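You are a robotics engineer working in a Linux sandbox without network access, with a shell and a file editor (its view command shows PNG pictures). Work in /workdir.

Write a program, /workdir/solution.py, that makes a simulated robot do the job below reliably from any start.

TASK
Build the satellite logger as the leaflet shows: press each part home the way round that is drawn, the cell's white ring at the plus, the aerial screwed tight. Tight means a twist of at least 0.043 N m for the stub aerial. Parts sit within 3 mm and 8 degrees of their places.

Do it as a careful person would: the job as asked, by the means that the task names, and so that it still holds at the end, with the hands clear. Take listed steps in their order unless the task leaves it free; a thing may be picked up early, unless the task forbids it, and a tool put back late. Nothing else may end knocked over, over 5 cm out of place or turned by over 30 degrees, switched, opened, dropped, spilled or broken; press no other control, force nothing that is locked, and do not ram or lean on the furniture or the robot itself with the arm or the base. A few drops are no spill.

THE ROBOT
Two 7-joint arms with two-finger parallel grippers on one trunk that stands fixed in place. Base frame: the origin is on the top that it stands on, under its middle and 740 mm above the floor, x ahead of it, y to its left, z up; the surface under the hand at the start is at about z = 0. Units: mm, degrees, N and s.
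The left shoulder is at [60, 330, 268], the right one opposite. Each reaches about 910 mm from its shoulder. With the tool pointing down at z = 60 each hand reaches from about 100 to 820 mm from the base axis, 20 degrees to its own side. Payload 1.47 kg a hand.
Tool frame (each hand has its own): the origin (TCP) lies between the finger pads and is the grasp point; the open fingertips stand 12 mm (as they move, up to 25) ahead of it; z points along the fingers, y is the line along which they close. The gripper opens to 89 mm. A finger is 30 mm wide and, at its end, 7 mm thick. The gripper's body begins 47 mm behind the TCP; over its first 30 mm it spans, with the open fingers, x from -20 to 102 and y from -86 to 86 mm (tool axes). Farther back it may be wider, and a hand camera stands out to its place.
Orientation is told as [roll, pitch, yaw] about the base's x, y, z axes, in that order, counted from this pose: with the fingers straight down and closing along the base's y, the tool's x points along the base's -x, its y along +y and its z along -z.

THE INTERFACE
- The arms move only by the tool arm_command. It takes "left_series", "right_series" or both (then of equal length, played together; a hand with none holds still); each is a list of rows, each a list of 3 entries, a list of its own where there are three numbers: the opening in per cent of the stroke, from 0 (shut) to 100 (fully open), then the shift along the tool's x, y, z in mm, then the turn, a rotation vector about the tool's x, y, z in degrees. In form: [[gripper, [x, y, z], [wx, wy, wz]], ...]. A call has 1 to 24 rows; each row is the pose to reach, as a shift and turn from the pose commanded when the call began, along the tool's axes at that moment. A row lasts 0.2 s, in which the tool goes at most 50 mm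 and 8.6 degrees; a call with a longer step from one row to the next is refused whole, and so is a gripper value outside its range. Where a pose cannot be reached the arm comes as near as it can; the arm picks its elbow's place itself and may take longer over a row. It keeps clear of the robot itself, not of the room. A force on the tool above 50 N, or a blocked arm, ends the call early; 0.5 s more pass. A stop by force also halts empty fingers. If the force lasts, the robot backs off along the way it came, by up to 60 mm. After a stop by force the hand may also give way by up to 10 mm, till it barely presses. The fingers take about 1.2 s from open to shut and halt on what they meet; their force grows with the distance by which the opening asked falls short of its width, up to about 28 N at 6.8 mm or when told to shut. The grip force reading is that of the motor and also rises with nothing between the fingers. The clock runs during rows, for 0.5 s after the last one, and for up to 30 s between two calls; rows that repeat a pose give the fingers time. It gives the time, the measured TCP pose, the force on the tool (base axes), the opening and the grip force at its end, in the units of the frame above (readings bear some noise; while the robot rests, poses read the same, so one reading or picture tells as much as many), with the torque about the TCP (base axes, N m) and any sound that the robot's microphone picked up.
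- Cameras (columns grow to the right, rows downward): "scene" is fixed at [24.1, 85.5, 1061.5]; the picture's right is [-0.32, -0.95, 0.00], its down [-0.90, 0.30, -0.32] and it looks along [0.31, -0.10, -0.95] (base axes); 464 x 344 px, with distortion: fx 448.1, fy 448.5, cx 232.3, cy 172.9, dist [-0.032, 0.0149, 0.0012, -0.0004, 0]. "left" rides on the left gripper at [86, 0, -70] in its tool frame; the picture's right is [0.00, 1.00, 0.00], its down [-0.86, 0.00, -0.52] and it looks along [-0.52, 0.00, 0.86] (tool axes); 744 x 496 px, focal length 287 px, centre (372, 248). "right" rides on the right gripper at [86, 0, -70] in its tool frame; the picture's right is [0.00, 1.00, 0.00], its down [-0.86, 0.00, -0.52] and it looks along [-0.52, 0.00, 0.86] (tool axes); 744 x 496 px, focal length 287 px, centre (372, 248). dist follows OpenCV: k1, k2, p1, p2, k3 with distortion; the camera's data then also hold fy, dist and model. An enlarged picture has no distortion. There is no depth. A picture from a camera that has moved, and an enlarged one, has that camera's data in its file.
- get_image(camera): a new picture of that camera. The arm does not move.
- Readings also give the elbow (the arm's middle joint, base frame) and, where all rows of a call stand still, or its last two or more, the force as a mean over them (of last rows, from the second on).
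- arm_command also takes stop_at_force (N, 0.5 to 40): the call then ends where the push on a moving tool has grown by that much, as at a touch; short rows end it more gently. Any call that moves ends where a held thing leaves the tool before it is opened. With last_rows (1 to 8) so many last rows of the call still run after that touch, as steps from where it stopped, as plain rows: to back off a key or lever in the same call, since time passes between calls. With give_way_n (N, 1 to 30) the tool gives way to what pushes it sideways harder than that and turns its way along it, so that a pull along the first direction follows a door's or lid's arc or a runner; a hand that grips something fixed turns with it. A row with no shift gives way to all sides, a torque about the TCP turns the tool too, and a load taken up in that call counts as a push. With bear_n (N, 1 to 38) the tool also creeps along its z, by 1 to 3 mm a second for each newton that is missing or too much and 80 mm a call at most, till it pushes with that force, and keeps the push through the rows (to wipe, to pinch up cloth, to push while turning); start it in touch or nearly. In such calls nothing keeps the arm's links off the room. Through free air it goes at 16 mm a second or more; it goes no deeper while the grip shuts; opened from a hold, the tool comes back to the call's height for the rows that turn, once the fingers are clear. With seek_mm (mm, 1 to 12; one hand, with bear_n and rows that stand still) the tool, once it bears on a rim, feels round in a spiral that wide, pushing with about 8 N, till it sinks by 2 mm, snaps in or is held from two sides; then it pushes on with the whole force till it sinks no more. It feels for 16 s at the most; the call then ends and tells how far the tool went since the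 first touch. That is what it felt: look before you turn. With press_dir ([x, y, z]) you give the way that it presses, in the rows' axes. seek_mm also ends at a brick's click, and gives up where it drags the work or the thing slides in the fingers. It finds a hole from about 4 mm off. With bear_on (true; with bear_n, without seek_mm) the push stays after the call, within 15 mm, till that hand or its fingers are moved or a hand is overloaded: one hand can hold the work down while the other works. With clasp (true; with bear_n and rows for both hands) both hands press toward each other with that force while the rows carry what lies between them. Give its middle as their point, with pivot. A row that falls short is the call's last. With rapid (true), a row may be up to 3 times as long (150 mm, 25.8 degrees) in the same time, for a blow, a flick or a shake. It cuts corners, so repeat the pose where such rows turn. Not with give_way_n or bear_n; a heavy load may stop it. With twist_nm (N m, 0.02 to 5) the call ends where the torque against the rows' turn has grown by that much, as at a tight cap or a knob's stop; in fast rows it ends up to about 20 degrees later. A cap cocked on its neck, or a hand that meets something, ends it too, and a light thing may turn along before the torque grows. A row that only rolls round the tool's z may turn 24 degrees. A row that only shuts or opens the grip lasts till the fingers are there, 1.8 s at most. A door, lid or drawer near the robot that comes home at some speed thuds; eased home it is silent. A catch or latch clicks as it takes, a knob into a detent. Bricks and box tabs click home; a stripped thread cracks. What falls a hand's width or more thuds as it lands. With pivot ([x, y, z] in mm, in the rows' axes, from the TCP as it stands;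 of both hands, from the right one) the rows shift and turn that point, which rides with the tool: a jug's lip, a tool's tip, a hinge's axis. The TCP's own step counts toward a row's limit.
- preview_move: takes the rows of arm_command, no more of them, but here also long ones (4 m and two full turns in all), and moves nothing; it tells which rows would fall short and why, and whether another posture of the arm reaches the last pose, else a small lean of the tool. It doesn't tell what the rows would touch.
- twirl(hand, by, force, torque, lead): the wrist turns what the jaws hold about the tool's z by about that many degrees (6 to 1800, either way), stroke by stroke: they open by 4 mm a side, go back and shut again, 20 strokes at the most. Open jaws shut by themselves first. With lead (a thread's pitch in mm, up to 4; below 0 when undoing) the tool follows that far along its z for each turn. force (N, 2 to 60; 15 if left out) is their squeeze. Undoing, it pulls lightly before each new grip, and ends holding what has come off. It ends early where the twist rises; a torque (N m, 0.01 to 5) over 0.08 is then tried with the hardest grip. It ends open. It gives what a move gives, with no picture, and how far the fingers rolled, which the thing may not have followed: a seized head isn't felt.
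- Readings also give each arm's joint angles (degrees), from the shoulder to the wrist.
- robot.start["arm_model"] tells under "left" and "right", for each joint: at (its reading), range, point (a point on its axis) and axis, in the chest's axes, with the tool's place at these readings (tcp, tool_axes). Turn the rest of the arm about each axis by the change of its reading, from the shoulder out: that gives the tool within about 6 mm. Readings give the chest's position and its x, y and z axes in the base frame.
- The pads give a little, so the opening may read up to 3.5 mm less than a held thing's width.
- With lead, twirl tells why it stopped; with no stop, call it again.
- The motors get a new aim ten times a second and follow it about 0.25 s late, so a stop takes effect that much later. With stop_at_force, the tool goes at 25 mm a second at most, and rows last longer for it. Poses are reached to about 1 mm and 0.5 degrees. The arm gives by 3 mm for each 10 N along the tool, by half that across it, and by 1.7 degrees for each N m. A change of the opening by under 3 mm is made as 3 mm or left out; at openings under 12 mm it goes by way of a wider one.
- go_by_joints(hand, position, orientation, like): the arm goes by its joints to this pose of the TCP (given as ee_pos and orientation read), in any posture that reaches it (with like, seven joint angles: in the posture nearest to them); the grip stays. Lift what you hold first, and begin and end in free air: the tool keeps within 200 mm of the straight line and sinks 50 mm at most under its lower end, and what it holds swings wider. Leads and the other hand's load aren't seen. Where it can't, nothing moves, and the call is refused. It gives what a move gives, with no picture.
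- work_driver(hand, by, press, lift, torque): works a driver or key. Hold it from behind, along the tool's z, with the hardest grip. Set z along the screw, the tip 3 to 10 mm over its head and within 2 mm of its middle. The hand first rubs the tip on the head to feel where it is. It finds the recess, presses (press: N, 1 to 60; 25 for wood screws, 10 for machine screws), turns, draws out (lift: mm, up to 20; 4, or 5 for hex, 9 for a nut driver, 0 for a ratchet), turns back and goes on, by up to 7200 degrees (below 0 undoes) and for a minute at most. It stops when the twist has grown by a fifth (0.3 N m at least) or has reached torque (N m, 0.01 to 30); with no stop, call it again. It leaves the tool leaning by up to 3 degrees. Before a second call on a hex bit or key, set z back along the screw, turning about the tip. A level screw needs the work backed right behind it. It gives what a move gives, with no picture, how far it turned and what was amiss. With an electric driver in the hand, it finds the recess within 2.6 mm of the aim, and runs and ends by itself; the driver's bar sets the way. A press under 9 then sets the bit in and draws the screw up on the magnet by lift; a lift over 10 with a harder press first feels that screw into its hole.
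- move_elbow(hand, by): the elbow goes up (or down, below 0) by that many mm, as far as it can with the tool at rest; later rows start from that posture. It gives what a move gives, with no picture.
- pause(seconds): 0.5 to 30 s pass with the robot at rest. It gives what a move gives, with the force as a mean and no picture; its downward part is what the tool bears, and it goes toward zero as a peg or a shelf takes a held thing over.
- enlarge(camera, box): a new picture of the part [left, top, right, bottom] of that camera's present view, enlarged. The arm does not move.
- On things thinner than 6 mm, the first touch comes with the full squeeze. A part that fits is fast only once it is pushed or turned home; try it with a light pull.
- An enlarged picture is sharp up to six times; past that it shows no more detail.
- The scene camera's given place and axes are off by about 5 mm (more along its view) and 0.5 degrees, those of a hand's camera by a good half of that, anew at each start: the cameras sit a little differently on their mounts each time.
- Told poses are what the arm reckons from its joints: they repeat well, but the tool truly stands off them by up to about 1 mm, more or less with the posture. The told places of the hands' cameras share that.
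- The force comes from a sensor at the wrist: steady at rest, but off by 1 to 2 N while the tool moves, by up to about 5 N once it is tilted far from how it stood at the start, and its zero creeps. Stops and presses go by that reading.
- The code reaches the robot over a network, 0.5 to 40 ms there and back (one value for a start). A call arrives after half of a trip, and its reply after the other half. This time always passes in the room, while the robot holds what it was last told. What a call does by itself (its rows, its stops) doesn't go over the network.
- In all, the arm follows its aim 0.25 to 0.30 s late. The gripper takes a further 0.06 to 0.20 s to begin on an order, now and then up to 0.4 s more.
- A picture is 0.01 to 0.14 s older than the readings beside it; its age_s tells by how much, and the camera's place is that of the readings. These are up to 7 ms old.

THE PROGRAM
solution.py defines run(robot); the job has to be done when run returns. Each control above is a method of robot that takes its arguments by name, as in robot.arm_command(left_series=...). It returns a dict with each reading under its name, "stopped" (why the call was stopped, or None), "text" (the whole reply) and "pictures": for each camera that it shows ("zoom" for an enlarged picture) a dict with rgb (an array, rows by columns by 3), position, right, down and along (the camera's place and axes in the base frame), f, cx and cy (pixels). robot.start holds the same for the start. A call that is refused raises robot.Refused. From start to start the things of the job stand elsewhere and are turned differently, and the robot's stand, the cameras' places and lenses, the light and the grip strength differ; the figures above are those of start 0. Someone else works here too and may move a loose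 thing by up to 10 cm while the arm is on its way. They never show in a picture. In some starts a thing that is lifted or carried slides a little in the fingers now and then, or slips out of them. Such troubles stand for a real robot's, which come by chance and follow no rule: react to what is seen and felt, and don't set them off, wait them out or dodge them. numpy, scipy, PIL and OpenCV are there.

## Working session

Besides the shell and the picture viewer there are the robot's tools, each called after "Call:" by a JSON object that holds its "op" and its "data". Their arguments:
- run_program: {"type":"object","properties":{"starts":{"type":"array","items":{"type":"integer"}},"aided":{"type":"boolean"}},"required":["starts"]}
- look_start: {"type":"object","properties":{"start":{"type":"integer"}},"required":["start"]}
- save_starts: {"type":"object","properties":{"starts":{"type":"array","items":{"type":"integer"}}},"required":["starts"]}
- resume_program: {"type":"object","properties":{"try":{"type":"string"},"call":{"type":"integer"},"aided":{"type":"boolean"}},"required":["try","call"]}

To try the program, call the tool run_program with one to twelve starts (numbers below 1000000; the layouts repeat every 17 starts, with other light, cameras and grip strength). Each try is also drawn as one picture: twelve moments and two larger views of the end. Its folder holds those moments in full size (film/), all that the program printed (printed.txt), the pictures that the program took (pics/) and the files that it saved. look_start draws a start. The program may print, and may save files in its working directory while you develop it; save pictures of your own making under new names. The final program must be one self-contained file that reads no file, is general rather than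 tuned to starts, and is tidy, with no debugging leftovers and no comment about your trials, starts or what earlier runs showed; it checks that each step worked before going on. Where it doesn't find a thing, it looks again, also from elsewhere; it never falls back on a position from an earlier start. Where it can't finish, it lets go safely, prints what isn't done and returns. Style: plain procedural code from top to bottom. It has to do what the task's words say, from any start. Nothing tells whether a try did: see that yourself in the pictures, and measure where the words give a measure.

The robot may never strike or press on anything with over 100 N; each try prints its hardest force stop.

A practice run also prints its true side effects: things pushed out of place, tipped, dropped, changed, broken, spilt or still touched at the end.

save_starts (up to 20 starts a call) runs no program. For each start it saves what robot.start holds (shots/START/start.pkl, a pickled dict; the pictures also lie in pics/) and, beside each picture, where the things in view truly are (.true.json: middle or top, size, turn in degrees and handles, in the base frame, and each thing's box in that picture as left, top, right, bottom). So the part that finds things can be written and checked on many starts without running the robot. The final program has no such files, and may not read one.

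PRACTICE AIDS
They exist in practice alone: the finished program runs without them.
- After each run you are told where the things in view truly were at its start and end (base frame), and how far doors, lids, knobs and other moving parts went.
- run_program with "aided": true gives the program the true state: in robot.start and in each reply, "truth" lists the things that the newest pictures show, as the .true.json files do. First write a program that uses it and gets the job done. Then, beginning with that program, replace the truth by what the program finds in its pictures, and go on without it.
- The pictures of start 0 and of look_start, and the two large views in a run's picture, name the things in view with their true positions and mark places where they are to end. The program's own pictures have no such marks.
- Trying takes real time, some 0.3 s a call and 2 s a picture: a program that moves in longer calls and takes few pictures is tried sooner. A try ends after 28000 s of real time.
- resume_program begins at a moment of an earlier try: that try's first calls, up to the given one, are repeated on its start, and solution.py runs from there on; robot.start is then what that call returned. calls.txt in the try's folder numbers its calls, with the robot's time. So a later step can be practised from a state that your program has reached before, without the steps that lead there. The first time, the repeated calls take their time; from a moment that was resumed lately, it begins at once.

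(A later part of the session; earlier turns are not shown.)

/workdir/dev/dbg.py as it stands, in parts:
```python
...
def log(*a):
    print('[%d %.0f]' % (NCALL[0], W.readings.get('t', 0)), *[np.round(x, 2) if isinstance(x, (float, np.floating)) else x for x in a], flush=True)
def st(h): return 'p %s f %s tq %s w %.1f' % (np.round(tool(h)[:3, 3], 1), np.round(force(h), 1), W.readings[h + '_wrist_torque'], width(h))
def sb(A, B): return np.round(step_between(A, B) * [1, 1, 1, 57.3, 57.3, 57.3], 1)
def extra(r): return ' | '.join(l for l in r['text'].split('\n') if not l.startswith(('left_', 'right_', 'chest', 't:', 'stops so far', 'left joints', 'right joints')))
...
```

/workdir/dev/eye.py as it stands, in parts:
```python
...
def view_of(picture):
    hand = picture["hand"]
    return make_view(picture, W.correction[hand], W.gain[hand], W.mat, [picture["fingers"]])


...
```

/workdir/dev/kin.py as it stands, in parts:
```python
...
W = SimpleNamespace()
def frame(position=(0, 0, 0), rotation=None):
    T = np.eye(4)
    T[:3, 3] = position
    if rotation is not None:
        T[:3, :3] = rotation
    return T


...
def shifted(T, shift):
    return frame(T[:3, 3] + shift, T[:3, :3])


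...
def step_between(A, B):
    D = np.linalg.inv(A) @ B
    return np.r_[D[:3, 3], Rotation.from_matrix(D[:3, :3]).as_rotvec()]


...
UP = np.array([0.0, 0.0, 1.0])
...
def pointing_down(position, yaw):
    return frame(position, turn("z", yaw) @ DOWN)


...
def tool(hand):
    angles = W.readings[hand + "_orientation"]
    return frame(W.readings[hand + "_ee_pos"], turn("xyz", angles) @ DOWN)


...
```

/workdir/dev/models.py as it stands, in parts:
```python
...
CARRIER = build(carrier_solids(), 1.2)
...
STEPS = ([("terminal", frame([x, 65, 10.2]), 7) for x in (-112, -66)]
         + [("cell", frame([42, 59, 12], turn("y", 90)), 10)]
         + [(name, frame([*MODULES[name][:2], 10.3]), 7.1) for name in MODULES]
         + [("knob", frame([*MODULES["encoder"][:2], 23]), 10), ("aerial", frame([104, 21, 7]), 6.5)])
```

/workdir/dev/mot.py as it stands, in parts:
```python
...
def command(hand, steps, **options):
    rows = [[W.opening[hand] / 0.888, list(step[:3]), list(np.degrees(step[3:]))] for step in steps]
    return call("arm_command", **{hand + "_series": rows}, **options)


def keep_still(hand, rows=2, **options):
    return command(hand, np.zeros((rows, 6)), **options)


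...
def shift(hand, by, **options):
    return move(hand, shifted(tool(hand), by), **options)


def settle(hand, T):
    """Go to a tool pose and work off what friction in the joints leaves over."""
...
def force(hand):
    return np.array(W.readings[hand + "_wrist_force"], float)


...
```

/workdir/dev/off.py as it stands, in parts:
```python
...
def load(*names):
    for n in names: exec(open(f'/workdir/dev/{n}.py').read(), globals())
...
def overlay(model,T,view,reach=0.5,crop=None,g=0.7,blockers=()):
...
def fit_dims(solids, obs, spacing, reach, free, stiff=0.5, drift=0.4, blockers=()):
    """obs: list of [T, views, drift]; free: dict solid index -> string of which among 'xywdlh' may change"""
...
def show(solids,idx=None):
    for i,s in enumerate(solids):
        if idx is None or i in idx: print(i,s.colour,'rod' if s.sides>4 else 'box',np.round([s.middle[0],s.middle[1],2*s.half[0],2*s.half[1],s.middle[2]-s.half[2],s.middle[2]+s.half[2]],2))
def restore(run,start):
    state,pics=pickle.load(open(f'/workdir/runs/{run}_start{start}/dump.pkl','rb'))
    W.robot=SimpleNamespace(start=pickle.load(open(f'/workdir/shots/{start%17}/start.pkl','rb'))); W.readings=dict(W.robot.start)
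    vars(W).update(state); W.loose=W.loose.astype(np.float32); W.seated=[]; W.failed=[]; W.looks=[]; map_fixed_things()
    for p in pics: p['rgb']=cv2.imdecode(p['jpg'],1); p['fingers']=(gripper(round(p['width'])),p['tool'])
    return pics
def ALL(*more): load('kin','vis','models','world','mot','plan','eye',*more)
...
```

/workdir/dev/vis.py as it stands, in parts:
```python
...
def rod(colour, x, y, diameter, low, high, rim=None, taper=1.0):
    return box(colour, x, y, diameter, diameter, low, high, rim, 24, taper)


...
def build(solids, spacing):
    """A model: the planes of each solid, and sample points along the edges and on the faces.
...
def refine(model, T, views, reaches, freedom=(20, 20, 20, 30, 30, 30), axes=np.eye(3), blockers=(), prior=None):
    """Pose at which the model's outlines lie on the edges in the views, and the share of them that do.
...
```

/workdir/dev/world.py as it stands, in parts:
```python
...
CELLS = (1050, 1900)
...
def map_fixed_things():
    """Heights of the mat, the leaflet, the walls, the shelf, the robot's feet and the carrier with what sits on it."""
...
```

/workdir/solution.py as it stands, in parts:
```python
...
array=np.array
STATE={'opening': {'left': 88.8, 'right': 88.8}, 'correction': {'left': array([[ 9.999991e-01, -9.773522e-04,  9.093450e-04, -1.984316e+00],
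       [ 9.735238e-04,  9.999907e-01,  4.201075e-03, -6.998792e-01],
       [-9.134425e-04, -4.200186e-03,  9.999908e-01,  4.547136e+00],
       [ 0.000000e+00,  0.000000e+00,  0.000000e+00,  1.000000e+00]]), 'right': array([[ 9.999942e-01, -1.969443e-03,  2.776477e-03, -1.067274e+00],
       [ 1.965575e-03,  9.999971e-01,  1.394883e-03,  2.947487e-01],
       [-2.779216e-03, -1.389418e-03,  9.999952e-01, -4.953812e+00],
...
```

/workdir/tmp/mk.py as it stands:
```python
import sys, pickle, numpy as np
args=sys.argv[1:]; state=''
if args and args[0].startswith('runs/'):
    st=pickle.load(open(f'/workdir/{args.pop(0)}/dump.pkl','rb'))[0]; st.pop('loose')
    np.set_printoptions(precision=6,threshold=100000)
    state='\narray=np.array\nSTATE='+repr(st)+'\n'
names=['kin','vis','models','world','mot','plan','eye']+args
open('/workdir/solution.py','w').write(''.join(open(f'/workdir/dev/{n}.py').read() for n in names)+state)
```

```bash
cd /workdir && head -56 runs/020_start0/printed.txt | grep -v '  ! ' | cut -c1-260
```

```text
[3 282] offset [0, 0] p [ 331.4 -172.4   86.4] f [-0.2  0.2 -0.1] tq [-0.03, -0.03, 0.0] w 12.5
[4 283]    p [ 331.5 -172.6   85.3] f [ 0.1  0.1 -0.1] tq [-0.01, 0.02, 0.01] w 12.5
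[5 283]    p [ 331.8 -172.4   82.6] f [0.  0.3 0. ] tq [-0.04, 0.0, 0.01] w 12.5
[6 284]    p [ 331.7 -172.4   82.4] f [-1.  -0.1  1.9] tq [-0.06, 0.02, 0.01] w 12.5
[7 285]    p [ 331.5 -172.5   82.1] f [-2.3 -0.7  5.1] tq [-0.1, 0.09, 0.01] w 12.5
[8 286]    p [ 331.1 -173.    82. ] f [-3.4 -1.4  7.8] tq [-0.1, 0.13, 0.01] w 12.5
[9 286]    p [ 330.2 -172.4   77.9] f [-1.2  1.6  2.6] tq [-0.07, 0.05, 0.01] w 12.5
[10 287]    p [ 330.2 -172.4   77.9] f [-1.8  1.9  5.2] tq [-0.09, 0.08, 0.0] w 12.5
[11 288]    p [ 330.3 -172.4   77.9] f [-4.6 -2.  11.7] tq [-0.12, 0.12, -0.01] w 12.5
[12 293] seek p [ 330.2 -172.6   77.8] f [-0.2  0.8  0.5] tq [-0.06, -0.04, 0.01] w 12.5 stopped in row 3 (right hand): it sank and bears again, or is held from two sides; the commanded pose is now the measured one the right tool went since the first touch: [-
[18 298] offset [0, -1] p [ 331.5 -173.2   86.4] f [ 0.1  0.4 -0.2] tq [-0.04, 0.01, 0.0] w 12.5
[19 298]    p [ 331.3 -173.4   84. ] f [-0.1  0.4 -0.1] tq [-0.04, -0.01, 0.01] w 12.5
[20 299]    p [ 331.5 -173.2   83.5] f [0.2 0.4 0.9] tq [-0.04, 0.0, 0.01] w 12.5
[21 300]    p [ 331.6 -173.2   83.4] f [-1.7 -0.5  5.5] tq [-0.06, 0.07, 0.02] w 12.5
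[22 301]    p [ 331.7 -173.2   83.4] f [-2.9 -1.3  7.9] tq [-0.06, 0.11, 0.02] w 12.5
[23 302]    p [ 331.7 -173.2   83.4] f [-2.5 -0.8 11.6] tq [-0.08, 0.12, 0.02] w 12.5
[24 306] seek p [ 326.4 -173.6   78.1] f [1.  0.6 0.6] tq [-0.03, 0.02, 0.01] w 12.5 stopped in row 3 (right hand): it sank and bears again, or is held from two sides; the commanded pose is now the measured one the right tool went since the first touch: [-5.3,
[26 308] offset [0, 1.5] p [ 331.1 -171.4   86.4] f [-0.2  0.3  0. ] tq [-0.03, -0.03, 0.01] w 12.5
[27 308]    p [ 331.  -171.4   85.3] f [ 0.1  0.3 -0.1] tq [-0.03, 0.02, 0.01] w 12.5
[28 309]    p [ 331.2 -171.4   83. ] f [-0.2  0.4 -0.1] tq [-0.04, -0.03, 0.0] w 12.5
[29 310]    p [ 331.4 -171.3   82. ] f [-0.1  0.4 -0.2] tq [-0.04, -0.03, 0.01] w 12.5
[30 310]    p [ 331.3 -171.4   79.7] f [ 0.   0.2 -0.3] tq [-0.02, 0.01, 0.0] w 12.5
[31 311]    p [ 331.1 -171.5   78.5] f [ 0.   0.4 -0.1] tq [-0.05, 0.01, 0.01] w 12.5
[32 312]    p [ 331.1 -171.6   77.3] f [0.2 0.4 0. ] tq [-0.04, -0.01, 0.0] w 12.5
[33 313]    p [ 331.2 -171.4   76. ] f [0.  0.4 0.1] tq [-0.04, -0.01, 0.0] w 12.5
[34 314]    p [ 331.6 -171.2   75.8] f [-1.8 -0.5  5.6] tq [-0.09, 0.08, 0.01] w 12.5
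[35 314]    p [ 331.7 -171.2   75.8] f [-2.6 -1.   8. ] tq [-0.1, 0.14, 0.02] w 12.5
[36 315]    p [ 331.8 -171.1   75.8] f [-2.6 -1.  11.8] tq [-0.11, 0.14, 0.02] w 12.5
[37 326] seek p [ 338.4 -171.    69. ] f [0.5 0.6 0.8] tq [-0.08, -0.07, 0.0] w 12.5 stopped in row 3 (right hand): it sank and bears again, or is held from two sides; the commanded pose is now the measured one the right tool went since the first touch: [6.5, 
[40 328] offset [2, -1] p [ 333.3 -173.7   86.5] f [-0.1  0.3 -0.1] tq [-0.03, -0.02, 0.0] w 12.5
[41 329]    p [ 333.5 -173.6   85. ] f [-0.1  0.4  0. ] tq [-0.05, -0.01, 0.0] w 12.5
[42 330]    p [ 333.7 -173.7   82.7] f [-0.2  0.5  0.1] tq [-0.06, -0.02, 0.0] w 12.5
[43 330]    p [ 333.8 -173.3   81.9] f [-0.1  0.4  0. ] tq [-0.04, -0.01, 0.01] w 12.5
[44 331]    p [ 333.7 -173.7   80.4] f [-0.2  0.3  0.1] tq [-0.04, -0.03, 0.0] w 12.5
[45 332]    p [ 333.4 -173.6   78.3] f [-0.2  0.3 -0.1] tq [-0.03, -0.03, 0.01] w 12.5
[46 333]    p [ 333.3 -173.8   77. ] f [-0.3  0.2 -0.1] tq [-0.02, -0.04, 0.01] w 12.5
[47 333]    p [ 333.5 -173.6   76.1] f [-0.4  0.3  0.3] tq [-0.04, -0.03, 0.01] w 12.5
[48 334]    p [ 333.9 -173.5   76.1] f [-2.  -0.4  5.3] tq [-0.1, 0.07, 0.01] w 12.5
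[49 335]    p [ 333.8 -174.4   73. ] f [ 0.5  0.5 -0.1] tq [-0.05, -0.04, 0.01] w 12.5
[50 336]    p [ 334.1 -174.1   71.9] f [ 0.1 -0.8  2.6] tq [-0.09, -0.01, 0.01] w 12.5
[51 352] seek p [ 347.7 -178.8   68.9] f [0.  3.1 6.4] tq [0.05, -0.01, -0.01] w 12.5 None the right tool went since the first touch: [13.6, -4.7, -2.9]
[57 356] offset [-3, -1] p [ 327.5 -174.    87.1] f [-0.2  0.4 -0.2] tq [-0.05, -0.03, 0.0] w 12.5
[58 357]    p [ 327.5 -173.8   85.1] f [-0.2  0.4 -0.1] tq [-0.04, -0.03, 0.0] w 12.5
[59 358]    p [ 327.8 -173.9   83.8] f [-0.2  0.5  0.1] tq [-0.06, -0.02, 0.0] w 12.5
[60 358]    p [ 328.1 -173.8   83.4] f [-0.8  0.   2.7] tq [-0.04, 0.02, 0.01] w 12.5
[61 359]    p [ 328.2 -173.7   83.4] f [-1.7 -0.3  5.6] tq [-0.11, 0.07, 0.01] w 12.5
[62 360]    p [ 328.1 -173.4   83.7] f [-1.   0.3  8.8] tq [-0.07, 0.05, 0.0] w 12.5
[63 361]    p [ 328.3 -173.4   83.7] f [-2.2 -0.7 11.7] tq [-0.1, 0.11, 0.02] w 12.5
[64 366] seek p [ 330.9 -172.2   76. ] f [-0.8  0.3  1. ] tq [-0.04, -0.02, 0.0] w 12.5 stopped in row 3 (right hand): it sank and bears again, or is held from two sides; the commanded pose is now the measured one the right tool went since the first touch: [2.
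```

```bash
cd /workdir && cat > dev/t10.py <<'EOF'

def run(robot):
    W.robot, W.readings = robot, dict(robot.start)
    vars(W).update(STATE); W.loose = np.zeros(CELLS, np.float32); W.seated, W.failed, W.looks = [], [], []
    map_fixed_things()
    h = 'right'
    W.opening[h] = 0
    T0 = shifted(tool(h), 1 * UP); T0[:2, 3] = 330.2, -172.4
    def down(T):
        zero = force(h)
        for k in range(12):
            e = T[:2, 3] - tool(h)[:2, 3]
            shift(h, np.r_[0.6 * e, -1.2])
            if (force(h) - zero)[2] > 2.5: break
        log('  down', st(h))
        return zero
    for off in ([0, 0], [0.6, 0], [-0.6, 0], [0, 0.6], [0, -0.6], [0, 1.2], [0, -1.2], [-1.2, 0], [1.5, 0.5], [-1, -1.7], [-1.5, 1.5]):
        settle(h, shifted(T0, [*off, 0]))
        log('offset', off, st(h))
        zero = down(shifted(T0, [*off, 0]))
        if tool(h)[2, 3] > 80.5:
            turns = np.arange(1, 25)
            R = tool(h)[:3, :3]
            for radius in (1.2, 2.4):
                rows = [np.r_[np.array([radius * min(1, k / 12) * np.cos(k * np.pi / 6), radius * min(1, k / 12) * np.sin(k * np.pi / 6), -0.5]) @ R, 0, 0, 0] for k in turns]
                rows[-1][:2] = 0
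                r = command(h, rows, stop_at_force=5)
                log('  spiral', st(h), r['stopped'])
                if tool(h)[2, 3] < 81.3: break
            down(tool(h))
        shift(h, (86 - tool(h)[2, 3]) * UP)
EOF
python3 tmp/mk.py runs/018_start0 dbg t10
```

```text
(no output)
```

Call:
{"op": "resume_program", "data": {"try": "runs/018_start0", "call": 234, "aided": true}}

```text
start 0: the program ran to its end; ended at 443 s after 132 calls; force stops 0; side effects: logger aerial is still touched; picture: runs/021_start0/film.png
truly, at the start (base frame, mm): carrier board middle [308.0, -68.0, 29.0], turned -90.0 degrees; logger controller middle [189.0, 85.0, 6.0], turned 179.0 degrees; logger display middle [253.0, 177.0, 18.0], turned -90.0 degrees; satellite receiver middle [202.0, 298.0, 16.0], turned -24.0 degrees; motion sensor middle [333.0, 107.0, 18.0], turned -90.0 degrees; memory module middle [149.0, -5.0, 6.0], turned -66.0 degrees; radio module middle [272.0, 291.0, 15.0], turned 1.0 degrees; charging module middle [363.0, -449.0, 14.0], turned 110.0 degrees; menu encoder middle [206.0, -354.0, 16.0], turned 129.0 degrees; screw terminal middle [447.0, -216.0, 15.0], turned -85.0 degrees; screw terminal middle [233.0, -256.0, 15.0], turned 12.0 degrees; menu knob middle [278.0, -327.0, 16.0], turned 32.0 degrees; stub aerial middle [323.0, -383.0, 36.0], turned -90.0 degrees; logger cell middle [367.0, -337.0, 17.0], turned -177.0 degrees; logger work board middle [338.0, -68.0, 9.0], turned -90.0 degrees; leaflet middle [608.0, -62.0, 133.0], turned -89.0 degrees
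truly, at the end (base frame, mm): carrier board middle [306.0, -69.0, 29.0], turned -91.0 degrees; logger controller middle [189.0, 85.0, 6.0], turned 179.0 degrees; logger display middle [253.0, 177.0, 18.0], turned -90.0 degrees; satellite receiver middle [202.0, 298.0, 16.0], turned -24.0 degrees; motion sensor middle [333.0, 107.0, 18.0], turned -90.0 degrees; memory module middle [149.0, -5.0, 6.0], turned -66.0 degrees; radio module middle [272.0, 291.0, 15.0], turned 1.0 degrees; menu encoder middle [265.0, -101.0, 49.0], turned -91.0 degrees; screw terminal middle [448.0, -216.0, 15.0], turned -85.0 degrees; screw terminal middle [233.0, -256.0, 15.0], turned 12.0 degrees; menu knob middle [244.0, -395.0, 16.0], turned 60.0 degrees; stub aerial middle [329.0, -171.0, 74.0], turned 150.0 degrees; logger work board middle [338.0, -68.0, 9.0], turned -90.0 degrees; leaflet middle [608.0, -62.0, 133.0], turned -89.0 degrees; blue work t-shirt middle [351.0, -577.0, 44.0], its own corners (two of the hem, then the upper outer ends) [[343.0, -483.0, 3.0], [370.0, -588.0, 2.0], [222.0, -496.0, 12.0], [410.0, -508.0, 1.0]], the middle of its top edge [319.0, -687.0, 5.0], 12% lying open
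, 0.14, 0.02] w 12.5
[110 417] offset [-1, -1.7] p [ 329.5 -173.9   84.8] f [-0.4  0.7  0.1] tq [-0.09, -0.06, 0.0] w 12.5
[113 419]   down p [ 329.6 -174.3   83.3] f [-1.6  1.7  4.7] tq [-0.02, 0.01, 0.0] w 12.5
[114 424]    ! arm_command stopped in row 21 (right hand): the force on the tool changed by as much as was asked; the commanded pose now lies on the row's line, as far along as the tool got stopped in row 21 (right hand): the force on the tool changed by as much as was asked; the commanded pose now lies on the row's line, as far along as the tool got
[114 424]   spiral p [ 327.4 -174.4   82.2] f [-0.3  2.8  0.8] tq [0.04, 0.0, 0.01] w 12.5 stopped in row 21 (right hand): the force on the tool changed by as much as was asked; the commanded pose now lies on the row's line, as far along as the tool got
[115 425]    ! arm_command stopped in row 4 (right hand): the force on the tool changed by as much as was asked; the commanded pose now lies on the row's line, as far along as the tool got stopped in row 4 (right hand): the force on the tool changed by as much as was asked; the commanded pose now lies on the row's line, as far along as the tool got
[115 425]   spiral p [ 327.5 -174.2   82.1] f [-1.1  1.1  3. ] tq [-0.03, 0.0, 0.0] w 12.5 stopped in row 4 (right hand): the force on the tool changed by as much as was asked; the commanded pose now lies on the row's line, as far along as the tool got
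[117 427]   down p [ 327.4 -173.8   81.5] f [-4.2  0.4 10.2] tq [0.0, 0.12, 0.01] w 12.5
[123 431] offset [-1.5, 1.5] p [ 328.6 -170.7   86. ] f [-0.3  0.4  0. ] tq [-0.05, -0.03, 0.0] w 12.5
[127 434]   down p [ 329.  -170.9   83.3] f [-2.2  1.5  7.7] tq [-0.05, 0.06, -0.01] w 12.5
[128 440]   spiral p [ 329.7 -171.    83.4] f [-0.3  0.3  6.9] tq [-0.05, 0.0, 0.0] w 12.5 None
[129 441]    ! arm_command stopped in row 3 (right hand): the force on the tool changed by as much as was asked; the commanded pose now lies on the row's line, as far along as the tool got stopped in row 3 (right hand): the force on the tool changed by as much as was asked; the commanded pose now lies on the row's line, as far along as the tool got
[129 441]   spiral p [ 329.3 -171.1   83.4] f [-0.8  0.2  1.2] tq [-0.05, -0.02, 0.0] w 12.5 stopped in row 3 (right hand): the force on the tool changed by as much as was asked; the commanded pose now lies on the row's line, as far along as the tool got
[131 442]   down p [ 329.9 -170.9   83.4] f [-2.  -0.6  5.7] tq [-0.09, 0.09, 0.0] w 12.5
```

```bash
cd /workdir && cat runs/021_start0/printed.txt | grep -v '  ! ' | cut -c1-150
```

```text
[1 280] offset [0, 0] p [ 330.5 -172.2   85.3] f [0.  0.3 0. ] tq [-0.04, 0.0, 0.01] w 12.5
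[8 285]   down p [ 329.5 -172.5   78.3] f [-3.7  0.9  3.5] tq [-0.09, 0.03, -0.01] w 12.5
[14 290] offset [0.6, 0] p [ 330.6 -172.2   86.1] f [ 0.1  0.2 -0.2] tq [-0.03, 0.01, 0.0] w 12.5
[17 292]   down p [ 330.7 -172.    83.5] f [-0.9 -0.1  2.6] tq [-0.04, 0.0, 0.0] w 12.5
[18 298]   spiral p [ 331.7 -172.8   83.5] f [-0.3 -1.4  4.4] tq [-0.1, 0.02, 0.01] w 12.5 None
[19 303]   spiral p [ 332.6 -172.9   83.6] f [ 1.2 -0.5  3.5] tq [-0.09, -0.02, 0.01] w 12.5 None
[20 304]   down p [ 332.5 -172.4   83.6] f [-2.1  0.5  8.5] tq [-0.02, 0.13, 0.01] w 12.5
[26 308] offset [-0.6, 0] p [ 329.  -172.5   85. ] f [-0.3  0.3  0.1] tq [-0.03, -0.05, 0.0] w 12.5
[29 310]   down p [ 330.  -171.7   83.5] f [-0.8  1.6  4.7] tq [-0.01, 0.03, 0.0] w 12.5
[30 316]   spiral p [ 328.3 -173.3   80.6] f [-0.8  1.1 -0.2] tq [-0.03, 0.02, 0.01] w 12.5 stopped in row 24 (right hand): the force on the tool chan
[34 319]   down p [ 328.4 -173.1   78.2] f [-5.8 -0.5  6. ] tq [-0.1, 0.17, 0.0] w 12.5
[40 324] offset [0, 0.6] p [ 330.  -171.5   85.2] f [-0.2  0.4  0.1] tq [-0.04, -0.02, 0.0] w 12.5
[43 326]   down p [ 330.2 -171.8   83.5] f [-1.2  1.5  5. ] tq [0.0, 0.04, -0.01] w 12.5
[44 331]   spiral p [ 330.8 -172.4   83.4] f [ 0.4 -1.4  5. ] tq [-0.1, 0.0, 0.01] w 12.5 None
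[45 334]   spiral p [ 330.6 -172.    83.4] f [-0.1  0.2  0.8] tq [-0.08, 0.01, 0.01] w 12.5 stopped in row 10 (right hand): the force on the tool chan
[47 335]   down p [ 330.9 -171.7   83.4] f [-2.  -0.7  5.5] tq [-0.11, 0.08, 0.0] w 12.5
[49 337] offset [0, -0.6] p [ 330.2 -172.8   85.4] f [-0.2  0.4  0.1] tq [-0.05, -0.03, 0.0] w 12.5
[52 339]   down p [ 330.3 -172.8   83.4] f [-1.1 -0.2  2.9] tq [-0.04, 0.01, 0.01] w 12.5
[53 344]   spiral p [ 330.7 -173.    83.4] f [ 0.  -1.3  4.6] tq [-0.13, 0.01, 0.01] w 12.5 None
[54 347]   spiral p [ 331.3 -173.8   83.4] f [-0.3 -0.1  2.7] tq [-0.05, -0.01, 0.0] w 12.5 stopped in row 12 (right hand): the force on the tool chan
[55 348]   down p [ 332.2 -173.7   83.5] f [-3.7  0.3  9.9] tq [-0.06, 0.14, 0.0] w 12.5
[61 353] offset [0, 1.2] p [ 330.  -171.6   85.3] f [-0.2  0.4 -0.2] tq [-0.05, -0.02, 0.0] w 12.5
[64 355]   down p [ 330.5 -170.7   83.5] f [-0.2  1.3  2.6] tq [0.01, -0.04, 0.0] w 12.5
[65 358]   spiral p [ 330.6 -171.3   83.2] f [-1.8 -0.1  3.9] tq [-0.07, 0.01, 0.0] w 12.5 stopped in row 13 (right hand): the force on the tool chang
[66 364]   spiral p [ 331.4 -172.4   83.2] f [-0.8 -0.9  3.7] tq [-0.1, 0.04, 0.01] w 12.5 stopped in row 24 (right hand): the force on the tool chang
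[67 364]   down p [ 332.1 -171.6   83.4] f [-2.5 -2.   8.7] tq [-0.13, 0.1, 0.02] w 12.5
[73 369] offset [0, -1.2] p [ 331.1 -174.    85.1] f [-0.3  0.5 -0.1] tq [-0.06, -0.04, 0.0] w 12.5
[76 371]   down p [ 330.7 -173.2   83.4] f [0.7 0.7 4.1] tq [-0.02, -0.08, 0.0] w 12.5
[77 376]   spiral p [ 330.6 -174.1   83.2] f [-1.2 -0.3  5.6] tq [-0.09, 0.03, 0.0] w 12.5 None
[78 379]   spiral p [ 331.5 -174.2   83.2] f [-0.7  0.4  3.5] tq [-0.05, 0.01, 0.0] w 12.5 stopped in row 13 (right hand): the force on the tool chang
[79 380]   down p [ 332.7 -173.6   83.3] f [-4.  -1.7 10.9] tq [-0.11, 0.16, 0.01] w 12.5
[85 385] offset [-1.2, 0] p [ 328.4 -171.9   84.8] f [-0.2  0.2  0. ] tq [-0.03, -0.03, 0.0] w 12.5
[88 387]   down p [ 328.4 -172.6   82.8] f [-3.9 -1.1  4.7] tq [-0.15, 0.11, 0.01] w 12.5
[89 392]   spiral p [ 328.3 -172.8   82.4] f [-2.  -2.2  4.2] tq [-0.16, 0.06, 0.01] w 12.5 stopped in row 24 (right hand): the force on the tool chan
[90 395]   spiral p [ 327.9 -172.9   82. ] f [-1.8 -0.3  3.3] tq [-0.07, 0.06, 0.0] w 12.5 stopped in row 10 (right hand): the force on the tool chang
[92 396]   down p [ 327.8 -173.2   81.7] f [-3.9 -1.1  8.5] tq [-0.08, 0.13, 0.0] w 12.5
[98 401] offset [1.5, 0.5] p [ 331.6 -172.1   85.8] f [-0.3  0.4  0.1] tq [-0.06, -0.04, 0.0] w 12.5
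[101 403]   down p [ 331.7 -171.4   83.3] f [-1.6  1.6  4.5] tq [-0.03, 0.05, 0.0] w 12.5
[102 408]   spiral p [ 332.6 -172.2   83.6] f [-0.4 -1.   4.7] tq [-0.11, -0.04, 0.01] w 12.5 None
[103 412]   spiral p [ 333.9 -172.7   83.3] f [-1.3  0.1  2.9] tq [-0.07, 0.01, 0.01] w 12.5 stopped in row 12 (right hand): the force on the tool cha
[104 412]   down p [ 334.4 -172.5   83.3] f [-4.1 -1.3 10.2] tq [-0.08, 0.14, 0.02] w 12.5
[110 417] offset [-1, -1.7] p [ 329.5 -173.9   84.8] f [-0.4  0.7  0.1] tq [-0.09, -0.06, 0.0] w 12.5
[113 419]   down p [ 329.6 -174.3   83.3] f [-1.6  1.7  4.7] tq [-0.02, 0.01, 0.0] w 12.5
[114 424]   spiral p [ 327.4 -174.4   82.2] f [-0.3  2.8  0.8] tq [0.04, 0.0, 0.01] w 12.5 stopped in row 21 (right hand): the force on the tool chang
[115 425]   spiral p [ 327.5 -174.2   82.1] f [-1.1  1.1  3. ] tq [-0.03, 0.0, 0.0] w 12.5 stopped in row 4 (right hand): the force on the tool change
[117 427]   down p [ 327.4 -173.8   81.5] f [-4.2  0.4 10.2] tq [0.0, 0.12, 0.01] w 12.5
[123 431] offset [-1.5, 1.5] p [ 328.6 -170.7   86. ] f [-0.3  0.4  0. ] tq [-0.05, -0.03, 0.0] w 12.5
[127 434]   down p [ 329.  -170.9   83.3] f [-2.2  1.5  7.7] tq [-0.05, 0.06, -0.01] w 12.5
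[128 440]   spiral p [ 329.7 -171.    83.4] f [-0.3  0.3  6.9] tq [-0.05, 0.0, 0.0] w 12.5 None
[129 441]   spiral p [ 329.3 -171.1   83.4] f [-0.8  0.2  1.2] tq [-0.05, -0.02, 0.0] w 12.5 stopped in row 3 (right hand): the force on the tool chan
[131 442]   down p [ 329.9 -170.9   83.4] f [-2.  -0.6  5.7] tq [-0.09, 0.09, 0.0] w 12.5
```

```bash
cd /workdir && cat > dev/t10.py <<'EOF'

def run(robot):
    W.robot, W.readings = robot, dict(robot.start)
    vars(W).update(STATE); W.loose = np.zeros(CELLS, np.float32); W.seated, W.failed, W.looks = [], [], []
    map_fixed_things()
    h = 'right'
    W.opening[h] = 0
    T0 = pointing_down([330, -172, 85], 90)
    def down(T, low=81):
        zero = force(h)
        for k in range(12):
            e = T[:2, 3] - tool(h)[:2, 3]
            shift(h, np.r_[0.6 * e, -0.9])
            if (force(h) - zero)[2] > 1.5 or tool(h)[2, 3] < low: break
        log('  down', st(h))
        return zero
    for off in ([0, 0], [0.7, 0], [-0.7, 0], [0, 0.7], [0, -0.7], [0, 1.4], [0, -1.4], [-1.4, 0], [1.4, 0], [0, 2.1], [0, -2.1], [1, 1], [-1, 1], [1, -1], [-1, -1]):
        settle(h, shifted(T0, [*off, 0]))
        zero = down(shifted(T0, [*off, 0]))
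        shift(h, (85 - tool(h)[2, 3]) * UP)
    for off in ([2, 0], [0, 2.5], [-2, -2]):
        settle(h, shifted(T0, [*off, 0]))
        zero = down(shifted(T0, [*off, 0]))
        r = keep_still(h, 3, bear_n=6, seek_mm=3)
        log('seek', st(h), extra(r))
        shift(h, (85 - tool(h)[2, 3]) * UP)
EOF
python3 tmp/mk.py runs/018_start0 dbg t10
```

```text
(no output)
```

Call:
{"op": "resume_program", "data": {"try": "runs/018_start0", "call": 234, "aided": true}}

```text
start 0: the program ran to its end; ended at 421 s after 163 calls; force stops 0; side effects: logger aerial is still touched; picture: runs/022_start0/film.png
truly, at the start (base frame, mm): carrier board middle [308.0, -68.0, 29.0], turned -90.0 degrees; logger controller middle [189.0, 85.0, 6.0], turned 179.0 degrees; logger display middle [253.0, 177.0, 18.0], turned -90.0 degrees; satellite receiver middle [202.0, 298.0, 16.0], turned -24.0 degrees; motion sensor middle [333.0, 107.0, 18.0], turned -90.0 degrees; memory module middle [149.0, -5.0, 6.0], turned -66.0 degrees; radio module middle [272.0, 291.0, 15.0], turned 1.0 degrees; charging module middle [363.0, -449.0, 14.0], turned 110.0 degrees; menu encoder middle [206.0, -354.0, 16.0], turned 129.0 degrees; screw terminal middle [447.0, -216.0, 15.0], turned -85.0 degrees; screw terminal middle [233.0, -256.0, 15.0], turned 12.0 degrees; menu knob middle [278.0, -327.0, 16.0], turned 32.0 degrees; stub aerial middle [323.0, -383.0, 36.0], turned -90.0 degrees; logger cell middle [367.0, -337.0, 17.0], turned -177.0 degrees; logger work board middle [338.0, -68.0, 9.0], turned -90.0 degrees; leaflet middle [608.0, -62.0, 133.0], turned -89.0 degrees
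truly, at the end (base frame, mm): carrier board middle [303.0, -71.0, 29.0], turned -92.0 degrees; logger controller middle [189.0, 85.0, 6.0], turned 179.0 degrees; logger display middle [253.0, 177.0, 18.0], turned -90.0 degrees; satellite receiver middle [202.0, 298.0, 16.0], turned -24.0 degrees; motion sensor middle [333.0, 107.0, 18.0], turned -90.0 degrees; memory module middle [149.0, -5.0, 6.0], turned -66.0 degrees; radio module middle [272.0, 291.0, 15.0], turned 1.0 degrees; menu encoder middle [261.0, -101.0, 49.0], turned -92.0 degrees; screw terminal middle [447.0, -216.0, 15.0], turned -85.0 degrees; screw terminal middle [233.0, -256.0, 15.0], turned 12.0 degrees; menu knob middle [244.0, -395.0, 16.0], turned 60.0 degrees; stub aerial middle [324.0, -174.0, 75.0], turned 151.0 degrees; logger work board middle [338.0, -68.0, 9.0], turned -90.0 degrees; leaflet middle [608.0, -62.0, 133.0], turned -89.0 degrees; blue work t-shirt middle [351.0, -577.0, 44.0], its own corners (two of the hem, then the upper outer ends) [[343.0, -483.0, 3.0], [370.0, -588.0, 2.0], [222.0, -496.0, 12.0], [410.0, -508.0, 1.0]], the middle of its top edge [319.0, -687.0, 5.0], 12% lying open
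0] w 12.5
[106 362]   down p [ 330.8 -170.9   80.6] f [-0.2  0.2 -0.2] tq [-0.02, -0.02, 0.01] w 12.5
[115 368]   down p [ 329.3 -170.4   82.4] f [ 0.6 -1.   2.4] tq [-0.08, -0.1, 0.01] w 12.5
[124 375]   down p [ 331.5 -172.4   82.6] f [-0.4  0.6  1.7] tq [-0.05, 0.0, 0.0] w 12.5
[131 381]   down p [ 328.9 -172.8   83.3] f [-0.9 -0.1  3.1] tq [-0.04, 0.0, 0.0] w 12.5
[141 388]   down p [ 332.1 -171.5   82.5] f [-1.9 -0.1  2.7] tq [-0.04, 0.05, 0.0] w 12.5
[142 396]    ! arm_command stopped in row 3 (right hand): it sank and bears again, or is held from two sides; the commanded pose is now the measured one the right tool went since the first touch: [-2.4, 0.5, -4.6] | stopped in row 3 (right hand): it sank and bears again, or is held from two sides; the commanded pose is now the measured one
[142 396] seek p [ 329.6 -170.9   77.7] f [-0.2 -0.2  0.7] tq [-0.06, 0.0, 0.02] w 12.5 the right tool went since the first touch: [-2.4, 0.5, -4.6] | stopped in row 3 (right hand): it sank and bears again, or is held from two sides; the commanded pose is now the measured one
[151 403]   down p [ 330.3 -169.5   83.3] f [-0.7  0.4  2.5] tq [-0.09, -0.03, 0.0] w 12.5
[152 408]    ! arm_command stopped in row 3 (right hand): it sank and bears again, or is held from two sides; the commanded pose is now the measured one the right tool went since the first touch: [-3.2, -2.4, -5.4] | stopped in row 3 (right hand): it sank and bears again, or is held from two sides; the commanded pose is now the measured one
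[152 408] seek p [ 327.3 -171.9   77.7] f [0.  0.4 1. ] tq [-0.02, -0.02, 0.02] w 12.5 the right tool went since the first touch: [-3.2, -2.4, -5.4] | stopped in row 3 (right hand): it sank and bears again, or is held from two sides; the commanded pose is now the measured one
[161 415]   down p [ 328.3 -174.3   83.1] f [-0.7  0.   2.7] tq [-0.04, 0.01, 0.0] w 12.5
[162 420]    ! arm_command stopped in row 3 (right hand): it sank and bears again, or is held from two sides; the commanded pose is now the measured one the right tool went since the first touch: [-4.1, 0.9, -5.3] | stopped in row 3 (right hand): it sank and bears again, or is held from two sides; the commanded pose is now the measured one
[162 420] seek p [ 324.3 -173.4   77.7] f [-0.2  1.   0.6] tq [-0.1, -0.03, 0.0] w 12.5 the right tool went since the first touch: [-4.1, 0.9, -5.3] | stopped in row 3 (right hand): it sank and bears again, or is held from two sides; the commanded pose is now the measured one
```

```bash
cd /workdir && cat runs/022_start0/printed.txt | grep -v '  ! ' | cut -c1-250
```

```text
[7 285]   down p [ 330.1 -171.7   82.2] f [-0.1  3.1  1.9] tq [0.1, -0.02, 0.01] w 12.5
[16 292]   down p [ 330.8 -172.1   82. ] f [-0.4  2.8  2. ] tq [0.06, 0.0, 0.01] w 12.5
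[23 297]   down p [ 329.9 -172.    82.6] f [0.  2.8 1.9] tq [0.05, 0.0, 0.01] w 12.5
[32 304]   down p [ 330.2 -171.3   80.9] f [0.5 0.3 0.1] tq [-0.02, -0.05, 0.01] w 12.5
[43 312]   down p [ 330.3 -172.1   82. ] f [-0.5  1.3  4.1] tq [-0.01, 0.02, 0.01] w 12.5
[55 323]   down p [ 330.6 -170.7   80.8] f [ 2.3 -1.4  1.3] tq [-0.07, -0.08, 0.01] w 12.5
[64 330]   down p [ 330.  -173.3   83.2] f [-0.9 -0.2  2.6] tq [-0.06, 0.01, 0.0] w 12.5
[75 338]   down p [ 329.2 -171.6   82.5] f [1.7 0.8 3.4] tq [-0.04, -0.12, 0.0] w 12.5
[81 343]   down p [ 331.1 -171.8   82. ] f [-0.4  0.7  2.7] tq [-0.02, 0.02, 0.01] w 12.5
[90 349]   down p [ 330.1 -169.7   82.6] f [-0.2 -0.3  2.5] tq [-0.08, -0.02, 0.0] w 12.5
[99 356]   down p [ 330.7 -174.5   83.1] f [-0.9  0.   2.7] tq [-0.05, 0.01, 0.0] w 12.5
[106 362]   down p [ 330.8 -170.9   80.6] f [-0.2  0.2 -0.2] tq [-0.02, -0.02, 0.01] w 12.5
[115 368]   down p [ 329.3 -170.4   82.4] f [ 0.6 -1.   2.4] tq [-0.08, -0.1, 0.01] w 12.5
[124 375]   down p [ 331.5 -172.4   82.6] f [-0.4  0.6  1.7] tq [-0.05, 0.0, 0.0] w 12.5
[131 381]   down p [ 328.9 -172.8   83.3] f [-0.9 -0.1  3.1] tq [-0.04, 0.0, 0.0] w 12.5
[141 388]   down p [ 332.1 -171.5   82.5] f [-1.9 -0.1  2.7] tq [-0.04, 0.05, 0.0] w 12.5
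[142 396] seek p [ 329.6 -170.9   77.7] f [-0.2 -0.2  0.7] tq [-0.06, 0.0, 0.02] w 12.5 the right tool went since the first touch: [-2.4, 0.5, -4.6] | stopped in row 3 (right hand): it sank and bears again, or is held from two sides; the commanded po
[151 403]   down p [ 330.3 -169.5   83.3] f [-0.7  0.4  2.5] tq [-0.09, -0.03, 0.0] w 12.5
[152 408] seek p [ 327.3 -171.9   77.7] f [0.  0.4 1. ] tq [-0.02, -0.02, 0.02] w 12.5 the right tool went since the first touch: [-3.2, -2.4, -5.4] | stopped in row 3 (right hand): it sank and bears again, or is held from two sides; the commanded po
[161 415]   down p [ 328.3 -174.3   83.1] f [-0.7  0.   2.7] tq [-0.04, 0.01, 0.0] w 12.5
[162 420] seek p [ 324.3 -173.4   77.7] f [-0.2  1.   0.6] tq [-0.1, -0.03, 0.0] w 12.5 the right tool went since the first touch: [-4.1, 0.9, -5.3] | stopped in row 3 (right hand): it sank and bears again, or is held from two sides; the commanded po
```

```bash
cd /workdir
python3 - <<'EOF'
import json,glob
for s in range(17):
    things={}
    for f in glob.glob(f'/workdir/shots/{s}/pics/*.true.json'):
        for t in json.load(open(f))['things']: things[t['name']+str(t['centre'])]=t
    print(s,' '.join('%s:%d'%(t['name'].split()[-1][:5] if t['name'].split()[-1]!='module' else t['name'][:4],t['tilt']) for t in things.values() if t.get('tilt',0)>3), '| aerial',[ (t['foot_top_z'],t['tilt']) for t in things.values() if 'aerial' in t['name']], 'cell',[ (t['foot_top_z']) for t in things.values() if 'cell' in t['name']])
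EOF
cat tmp/p5.py
```

```text
0 encod:112 termi:90 termi:90 | aerial [([8.0, 63.0], 0)] cell [[8.0, 26.0]]
1 memo:43 encod:112 termi:90 termi:90 cell:11 | aerial [([8.0, 63.0], 0)] cell [[6.0, 28.0]]
2 radi:44 encod:112 termi:90 termi:90 | aerial [([8.0, 63.0], 0)] cell [[11.0, 31.0]]
3 encod:112 termi:90 termi:90 cell:98 | aerial [([8.0, 63.0], 0)] cell [[7.0, 27.0]]
4 encod:44 termi:90 termi:90 | aerial [([8.0, 63.0], 0)] cell [[11.0, 31.0]]
5 encod:112 termi:90 termi:90 | aerial [([8.0, 63.0], 0)] cell [[11.0, 31.0]]
6 encod:93 termi:90 termi:90 | aerial [([8.0, 63.0], 0)] cell [[8.0, 26.0]]
7 recei:30 encod:112 termi:90 termi:90 | aerial [([8.0, 63.0], 0)] cell [[8.0, 26.0]]
8 encod:112 termi:90 termi:90 cell:11 | aerial [([8.0, 63.0], 0)] cell [[6.0, 32.0]]
9 encod:112 termi:90 termi:90 cell:21 | aerial [([8.0, 63.0], 0)] cell [[5.0, 29.0]]
10 char:73 termi:90 termi:90 cell:11 | aerial [([8.0, 63.0], 0)] cell [[6.0, 28.0]]
11 encod:112 termi:90 termi:90 cell:11 | aerial [([8.0, 63.0], 0)] cell [[6.0, 28.0]]
12 encod:112 termi:90 termi:90 cell:8 | aerial [([8.0, 63.0], 0)] cell [[7.0, 27.0]]
13 encod:112 termi:90 termi:90 | aerial [([8.0, 63.0], 0)] cell [[11.0, 31.0]]
14 termi:90 termi:90 | aerial [([8.0, 63.0], 0)] cell [[8.0, 26.0]]
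15 encod:112 termi:90 termi:90 | aerial [([8.0, 63.0], 0)] cell [[11.0, 31.0]]
16 encod:112 termi:90 | aerial [([8.0, 63.0], 0)] cell [[8.0, 26.0]]
exec(open('dev/off.py').read()); load('kin','vis','models','data')
PS=part_solids(); M={n:build(S,0.8) for n,S in PS.items()}; MC={n:build(S,1.2) for n,S in PS.items()}
tilts=[np.eye(3),turn('x',180)]+[turn(a,s*d) for a in 'xy' for s in (1,-1) for d in np.arange(22.5,170,22.5)]
ROT=[turn('z',y)@R for R in tilts for y in range(0,360,15)]
def fit(n,V,place):
    m=MC[n]; found=search(m,V,place,ROT,(0,5,10),1.6,25); picks=[]
    for sc,T in found:
        if all(np.linalg.norm(step_between(T,U)*[1,1,1,12,12,12])>7 for U in picks): picks.append(T)
        if len(picks)==8: break
    out=[]
    for T in picks:
        T=polish(m,T,V,(1.5,1.5,2,8,8,6)); T,sh=refine(M[n],T,V,(1.5,1.2,1,0.7,0.6),freedom=(2,2,2,6,6,6))
        out.append((agreement(M[n],[T],V)[0],sh,T))
    return sorted(out,key=lambda o:-o[0]*(0.5+o[1]))
res=[]
for s in STARTS[int(sys.argv[1])::2]:
    for t,ps in DATA[s]['close']:
        n=short(t['name']); V=[mv(s,p) for p in ps]; t0=time.time()
        c=np.r_[t['centre'][:2],0]; c[2]=8*(within_mat(MATS[s],c)>8); c[:2]+=[5,-4]
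        out=fit(n,V,c); a,sh,T=out[0]; area=np.mean([sum(x[2].sum() for x in visible_faces(M[n],T,v)) for v in V])
        mid=apply(T,(M[n].hull.min(0)+M[n].hull.max(0))/2); tilt=angle_between(T[:3,2],[0,0,1]); yaw=np.degrees(np.arctan2(T[1,0],T[0,0]))
        other=[o for o in out if np.linalg.norm(step_between(T,o[2])[3:])>0.6]
        print(s,n[:4],'%.0f/%.0f sh %.2f'%(a,area,sh),'d',np.round(mid-t['centre'],1),'tilt %.0f/%d dyaw %.0f'%(tilt,t['tilt'],(yaw-t['yaw']+180)%360-180),'alt %.0f %.2f'%other[0][:2] if other else '','%.1fs'%(time.time()-t0))
        res.append((s,n,t,T))
pickle.dump(res,open(f'tmp/p5_{sys.argv[1]}.pkl','wb'))
```

```bash
cd /workdir && cat > tmp/x.py <<'EOF'
exec(open('dev/off.py').read()); ALL()
pics=restore('018',0)
V=[view_of(p) for p in pics[39:42]]
S=[rod("black",0,0,25,0,7), rod("gold", 0, 0, 12, 0, 8), rod("black", 0, 0, 12, 8, 26), rod("black", 0, 0, 12, 26, 52.5, taper=0.65)]
T=frame([323,-383.2,8]); 
T,sh=refine(build(S,0.7),T,V,(3,2,1.5,1),(2,2,.1,.1,.1,.1)); print(T[:3,3],sh)
obs=[[T,V]]
for r in (2,2,1.5,1,1,0.7,0.7): fit_dims(S,obs,0.7,r,{0:'wh',1:'wh',2:'w',3:'wh'},stiff=1)
show(S); print(obs[0][0][:3])
m=build(S,0.7); T,sh=refine(m,obs[0][0],V,(1,0.6),(2,2,.1,.1,.1,.1)); print(sh)
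cv2.imwrite('tmp/a.png',np.hstack([overlay(m,T,v,crop=35) for v in V])[...,::-1])
EOF
python3 tmp/x.py
```

```text
[ 322.53 -383.41    8.01] 0.4882241152977622
0 black rod [ 0.    0.   26.29 26.29  0.    7.31]
1 gold rod [ 0.    0.   12.72 12.72  0.   10.19]
2 black rod [ 0.    0.   11.51 11.51  8.   26.  ]
3 black rod [ 0.    0.   12.37 12.37 26.   52.37]
[[   1.     -0.     -0.    322.81]
 [   0.      1.      0.   -383.29]
 [   0.     -0.      1.      8.41]]
0.7649260350351905
```

View /workdir/tmp/a.png

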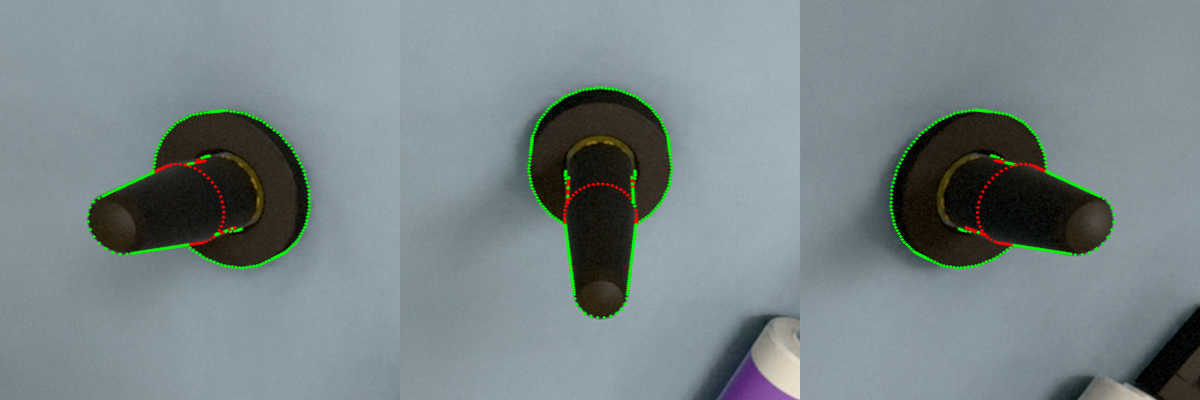

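```bash
cd /workdir && cat > tmp/x.py <<'EOF'
exec(open('dev/off.py').read()); ALL()
pics=restore('018',0)
V=[view_of(p) for p in pics[45:48]]
C,sh=refine(CARRIER,W.carrier,V,(2,1.5,1,.6),(2,2,1,.2,.2,.5)); print(sb(W.carrier,C) if 0 else step_between(W.carrier,C),sh)
S=[rod("gold", 0, 0, 12.5, 0, 9), rod("black", 0, 0, 12.3, 9, 28), rod("black", 0, 0, 12.1, 27, 52.5, taper=0.66)]
T=C@STEPS[12][1]
T,sh=refine(build(S,0.7),T,V,(2,1.5,1),(2,2,.1,.1,.1,.1)); print(np.linalg.inv(C)@T[:,3],sh)
obs=[[T,V]]
for r in (1.5,1,1,0.7,0.7): fit_dims(S,obs,0.7,r,{0:'wh',1:'w',2:'h'},stiff=1); S[1].middle[2]=(28+2*S[0].half[2])/2; S[1].half[2]=(28-2*S[0].half[2])/2
show(S); print(np.linalg.inv(C)@obs[0][0][:,3])
m=build(S,0.7); T,sh=refine(m,obs[0][0],V,(1,0.6),(2,2,.1,.1,.1,.1)); print(sh)
cv2.imwrite('tmp/a.png',np.hstack([overlay(m,T,v,crop=35,g=0.5) for v in V])[...,::-1])
EOF
python3 tmp/x.py
```

```text
[ 0.51 -0.23  0.35 -0.    0.   -0.  ] 0.5980888538073581
[103.92  21.08   6.99   1.  ] 0.7308578489398196
0 gold rod [ 0.    0.   12.3  12.3   0.   10.96]
1 black rod [ 0.    0.   12.15 12.15 10.96 28.  ]
2 black rod [ 0.    0.   12.1  12.1  27.   54.13]
[103.87  21.16   5.49   1.  ]
0.6550165451227705
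```

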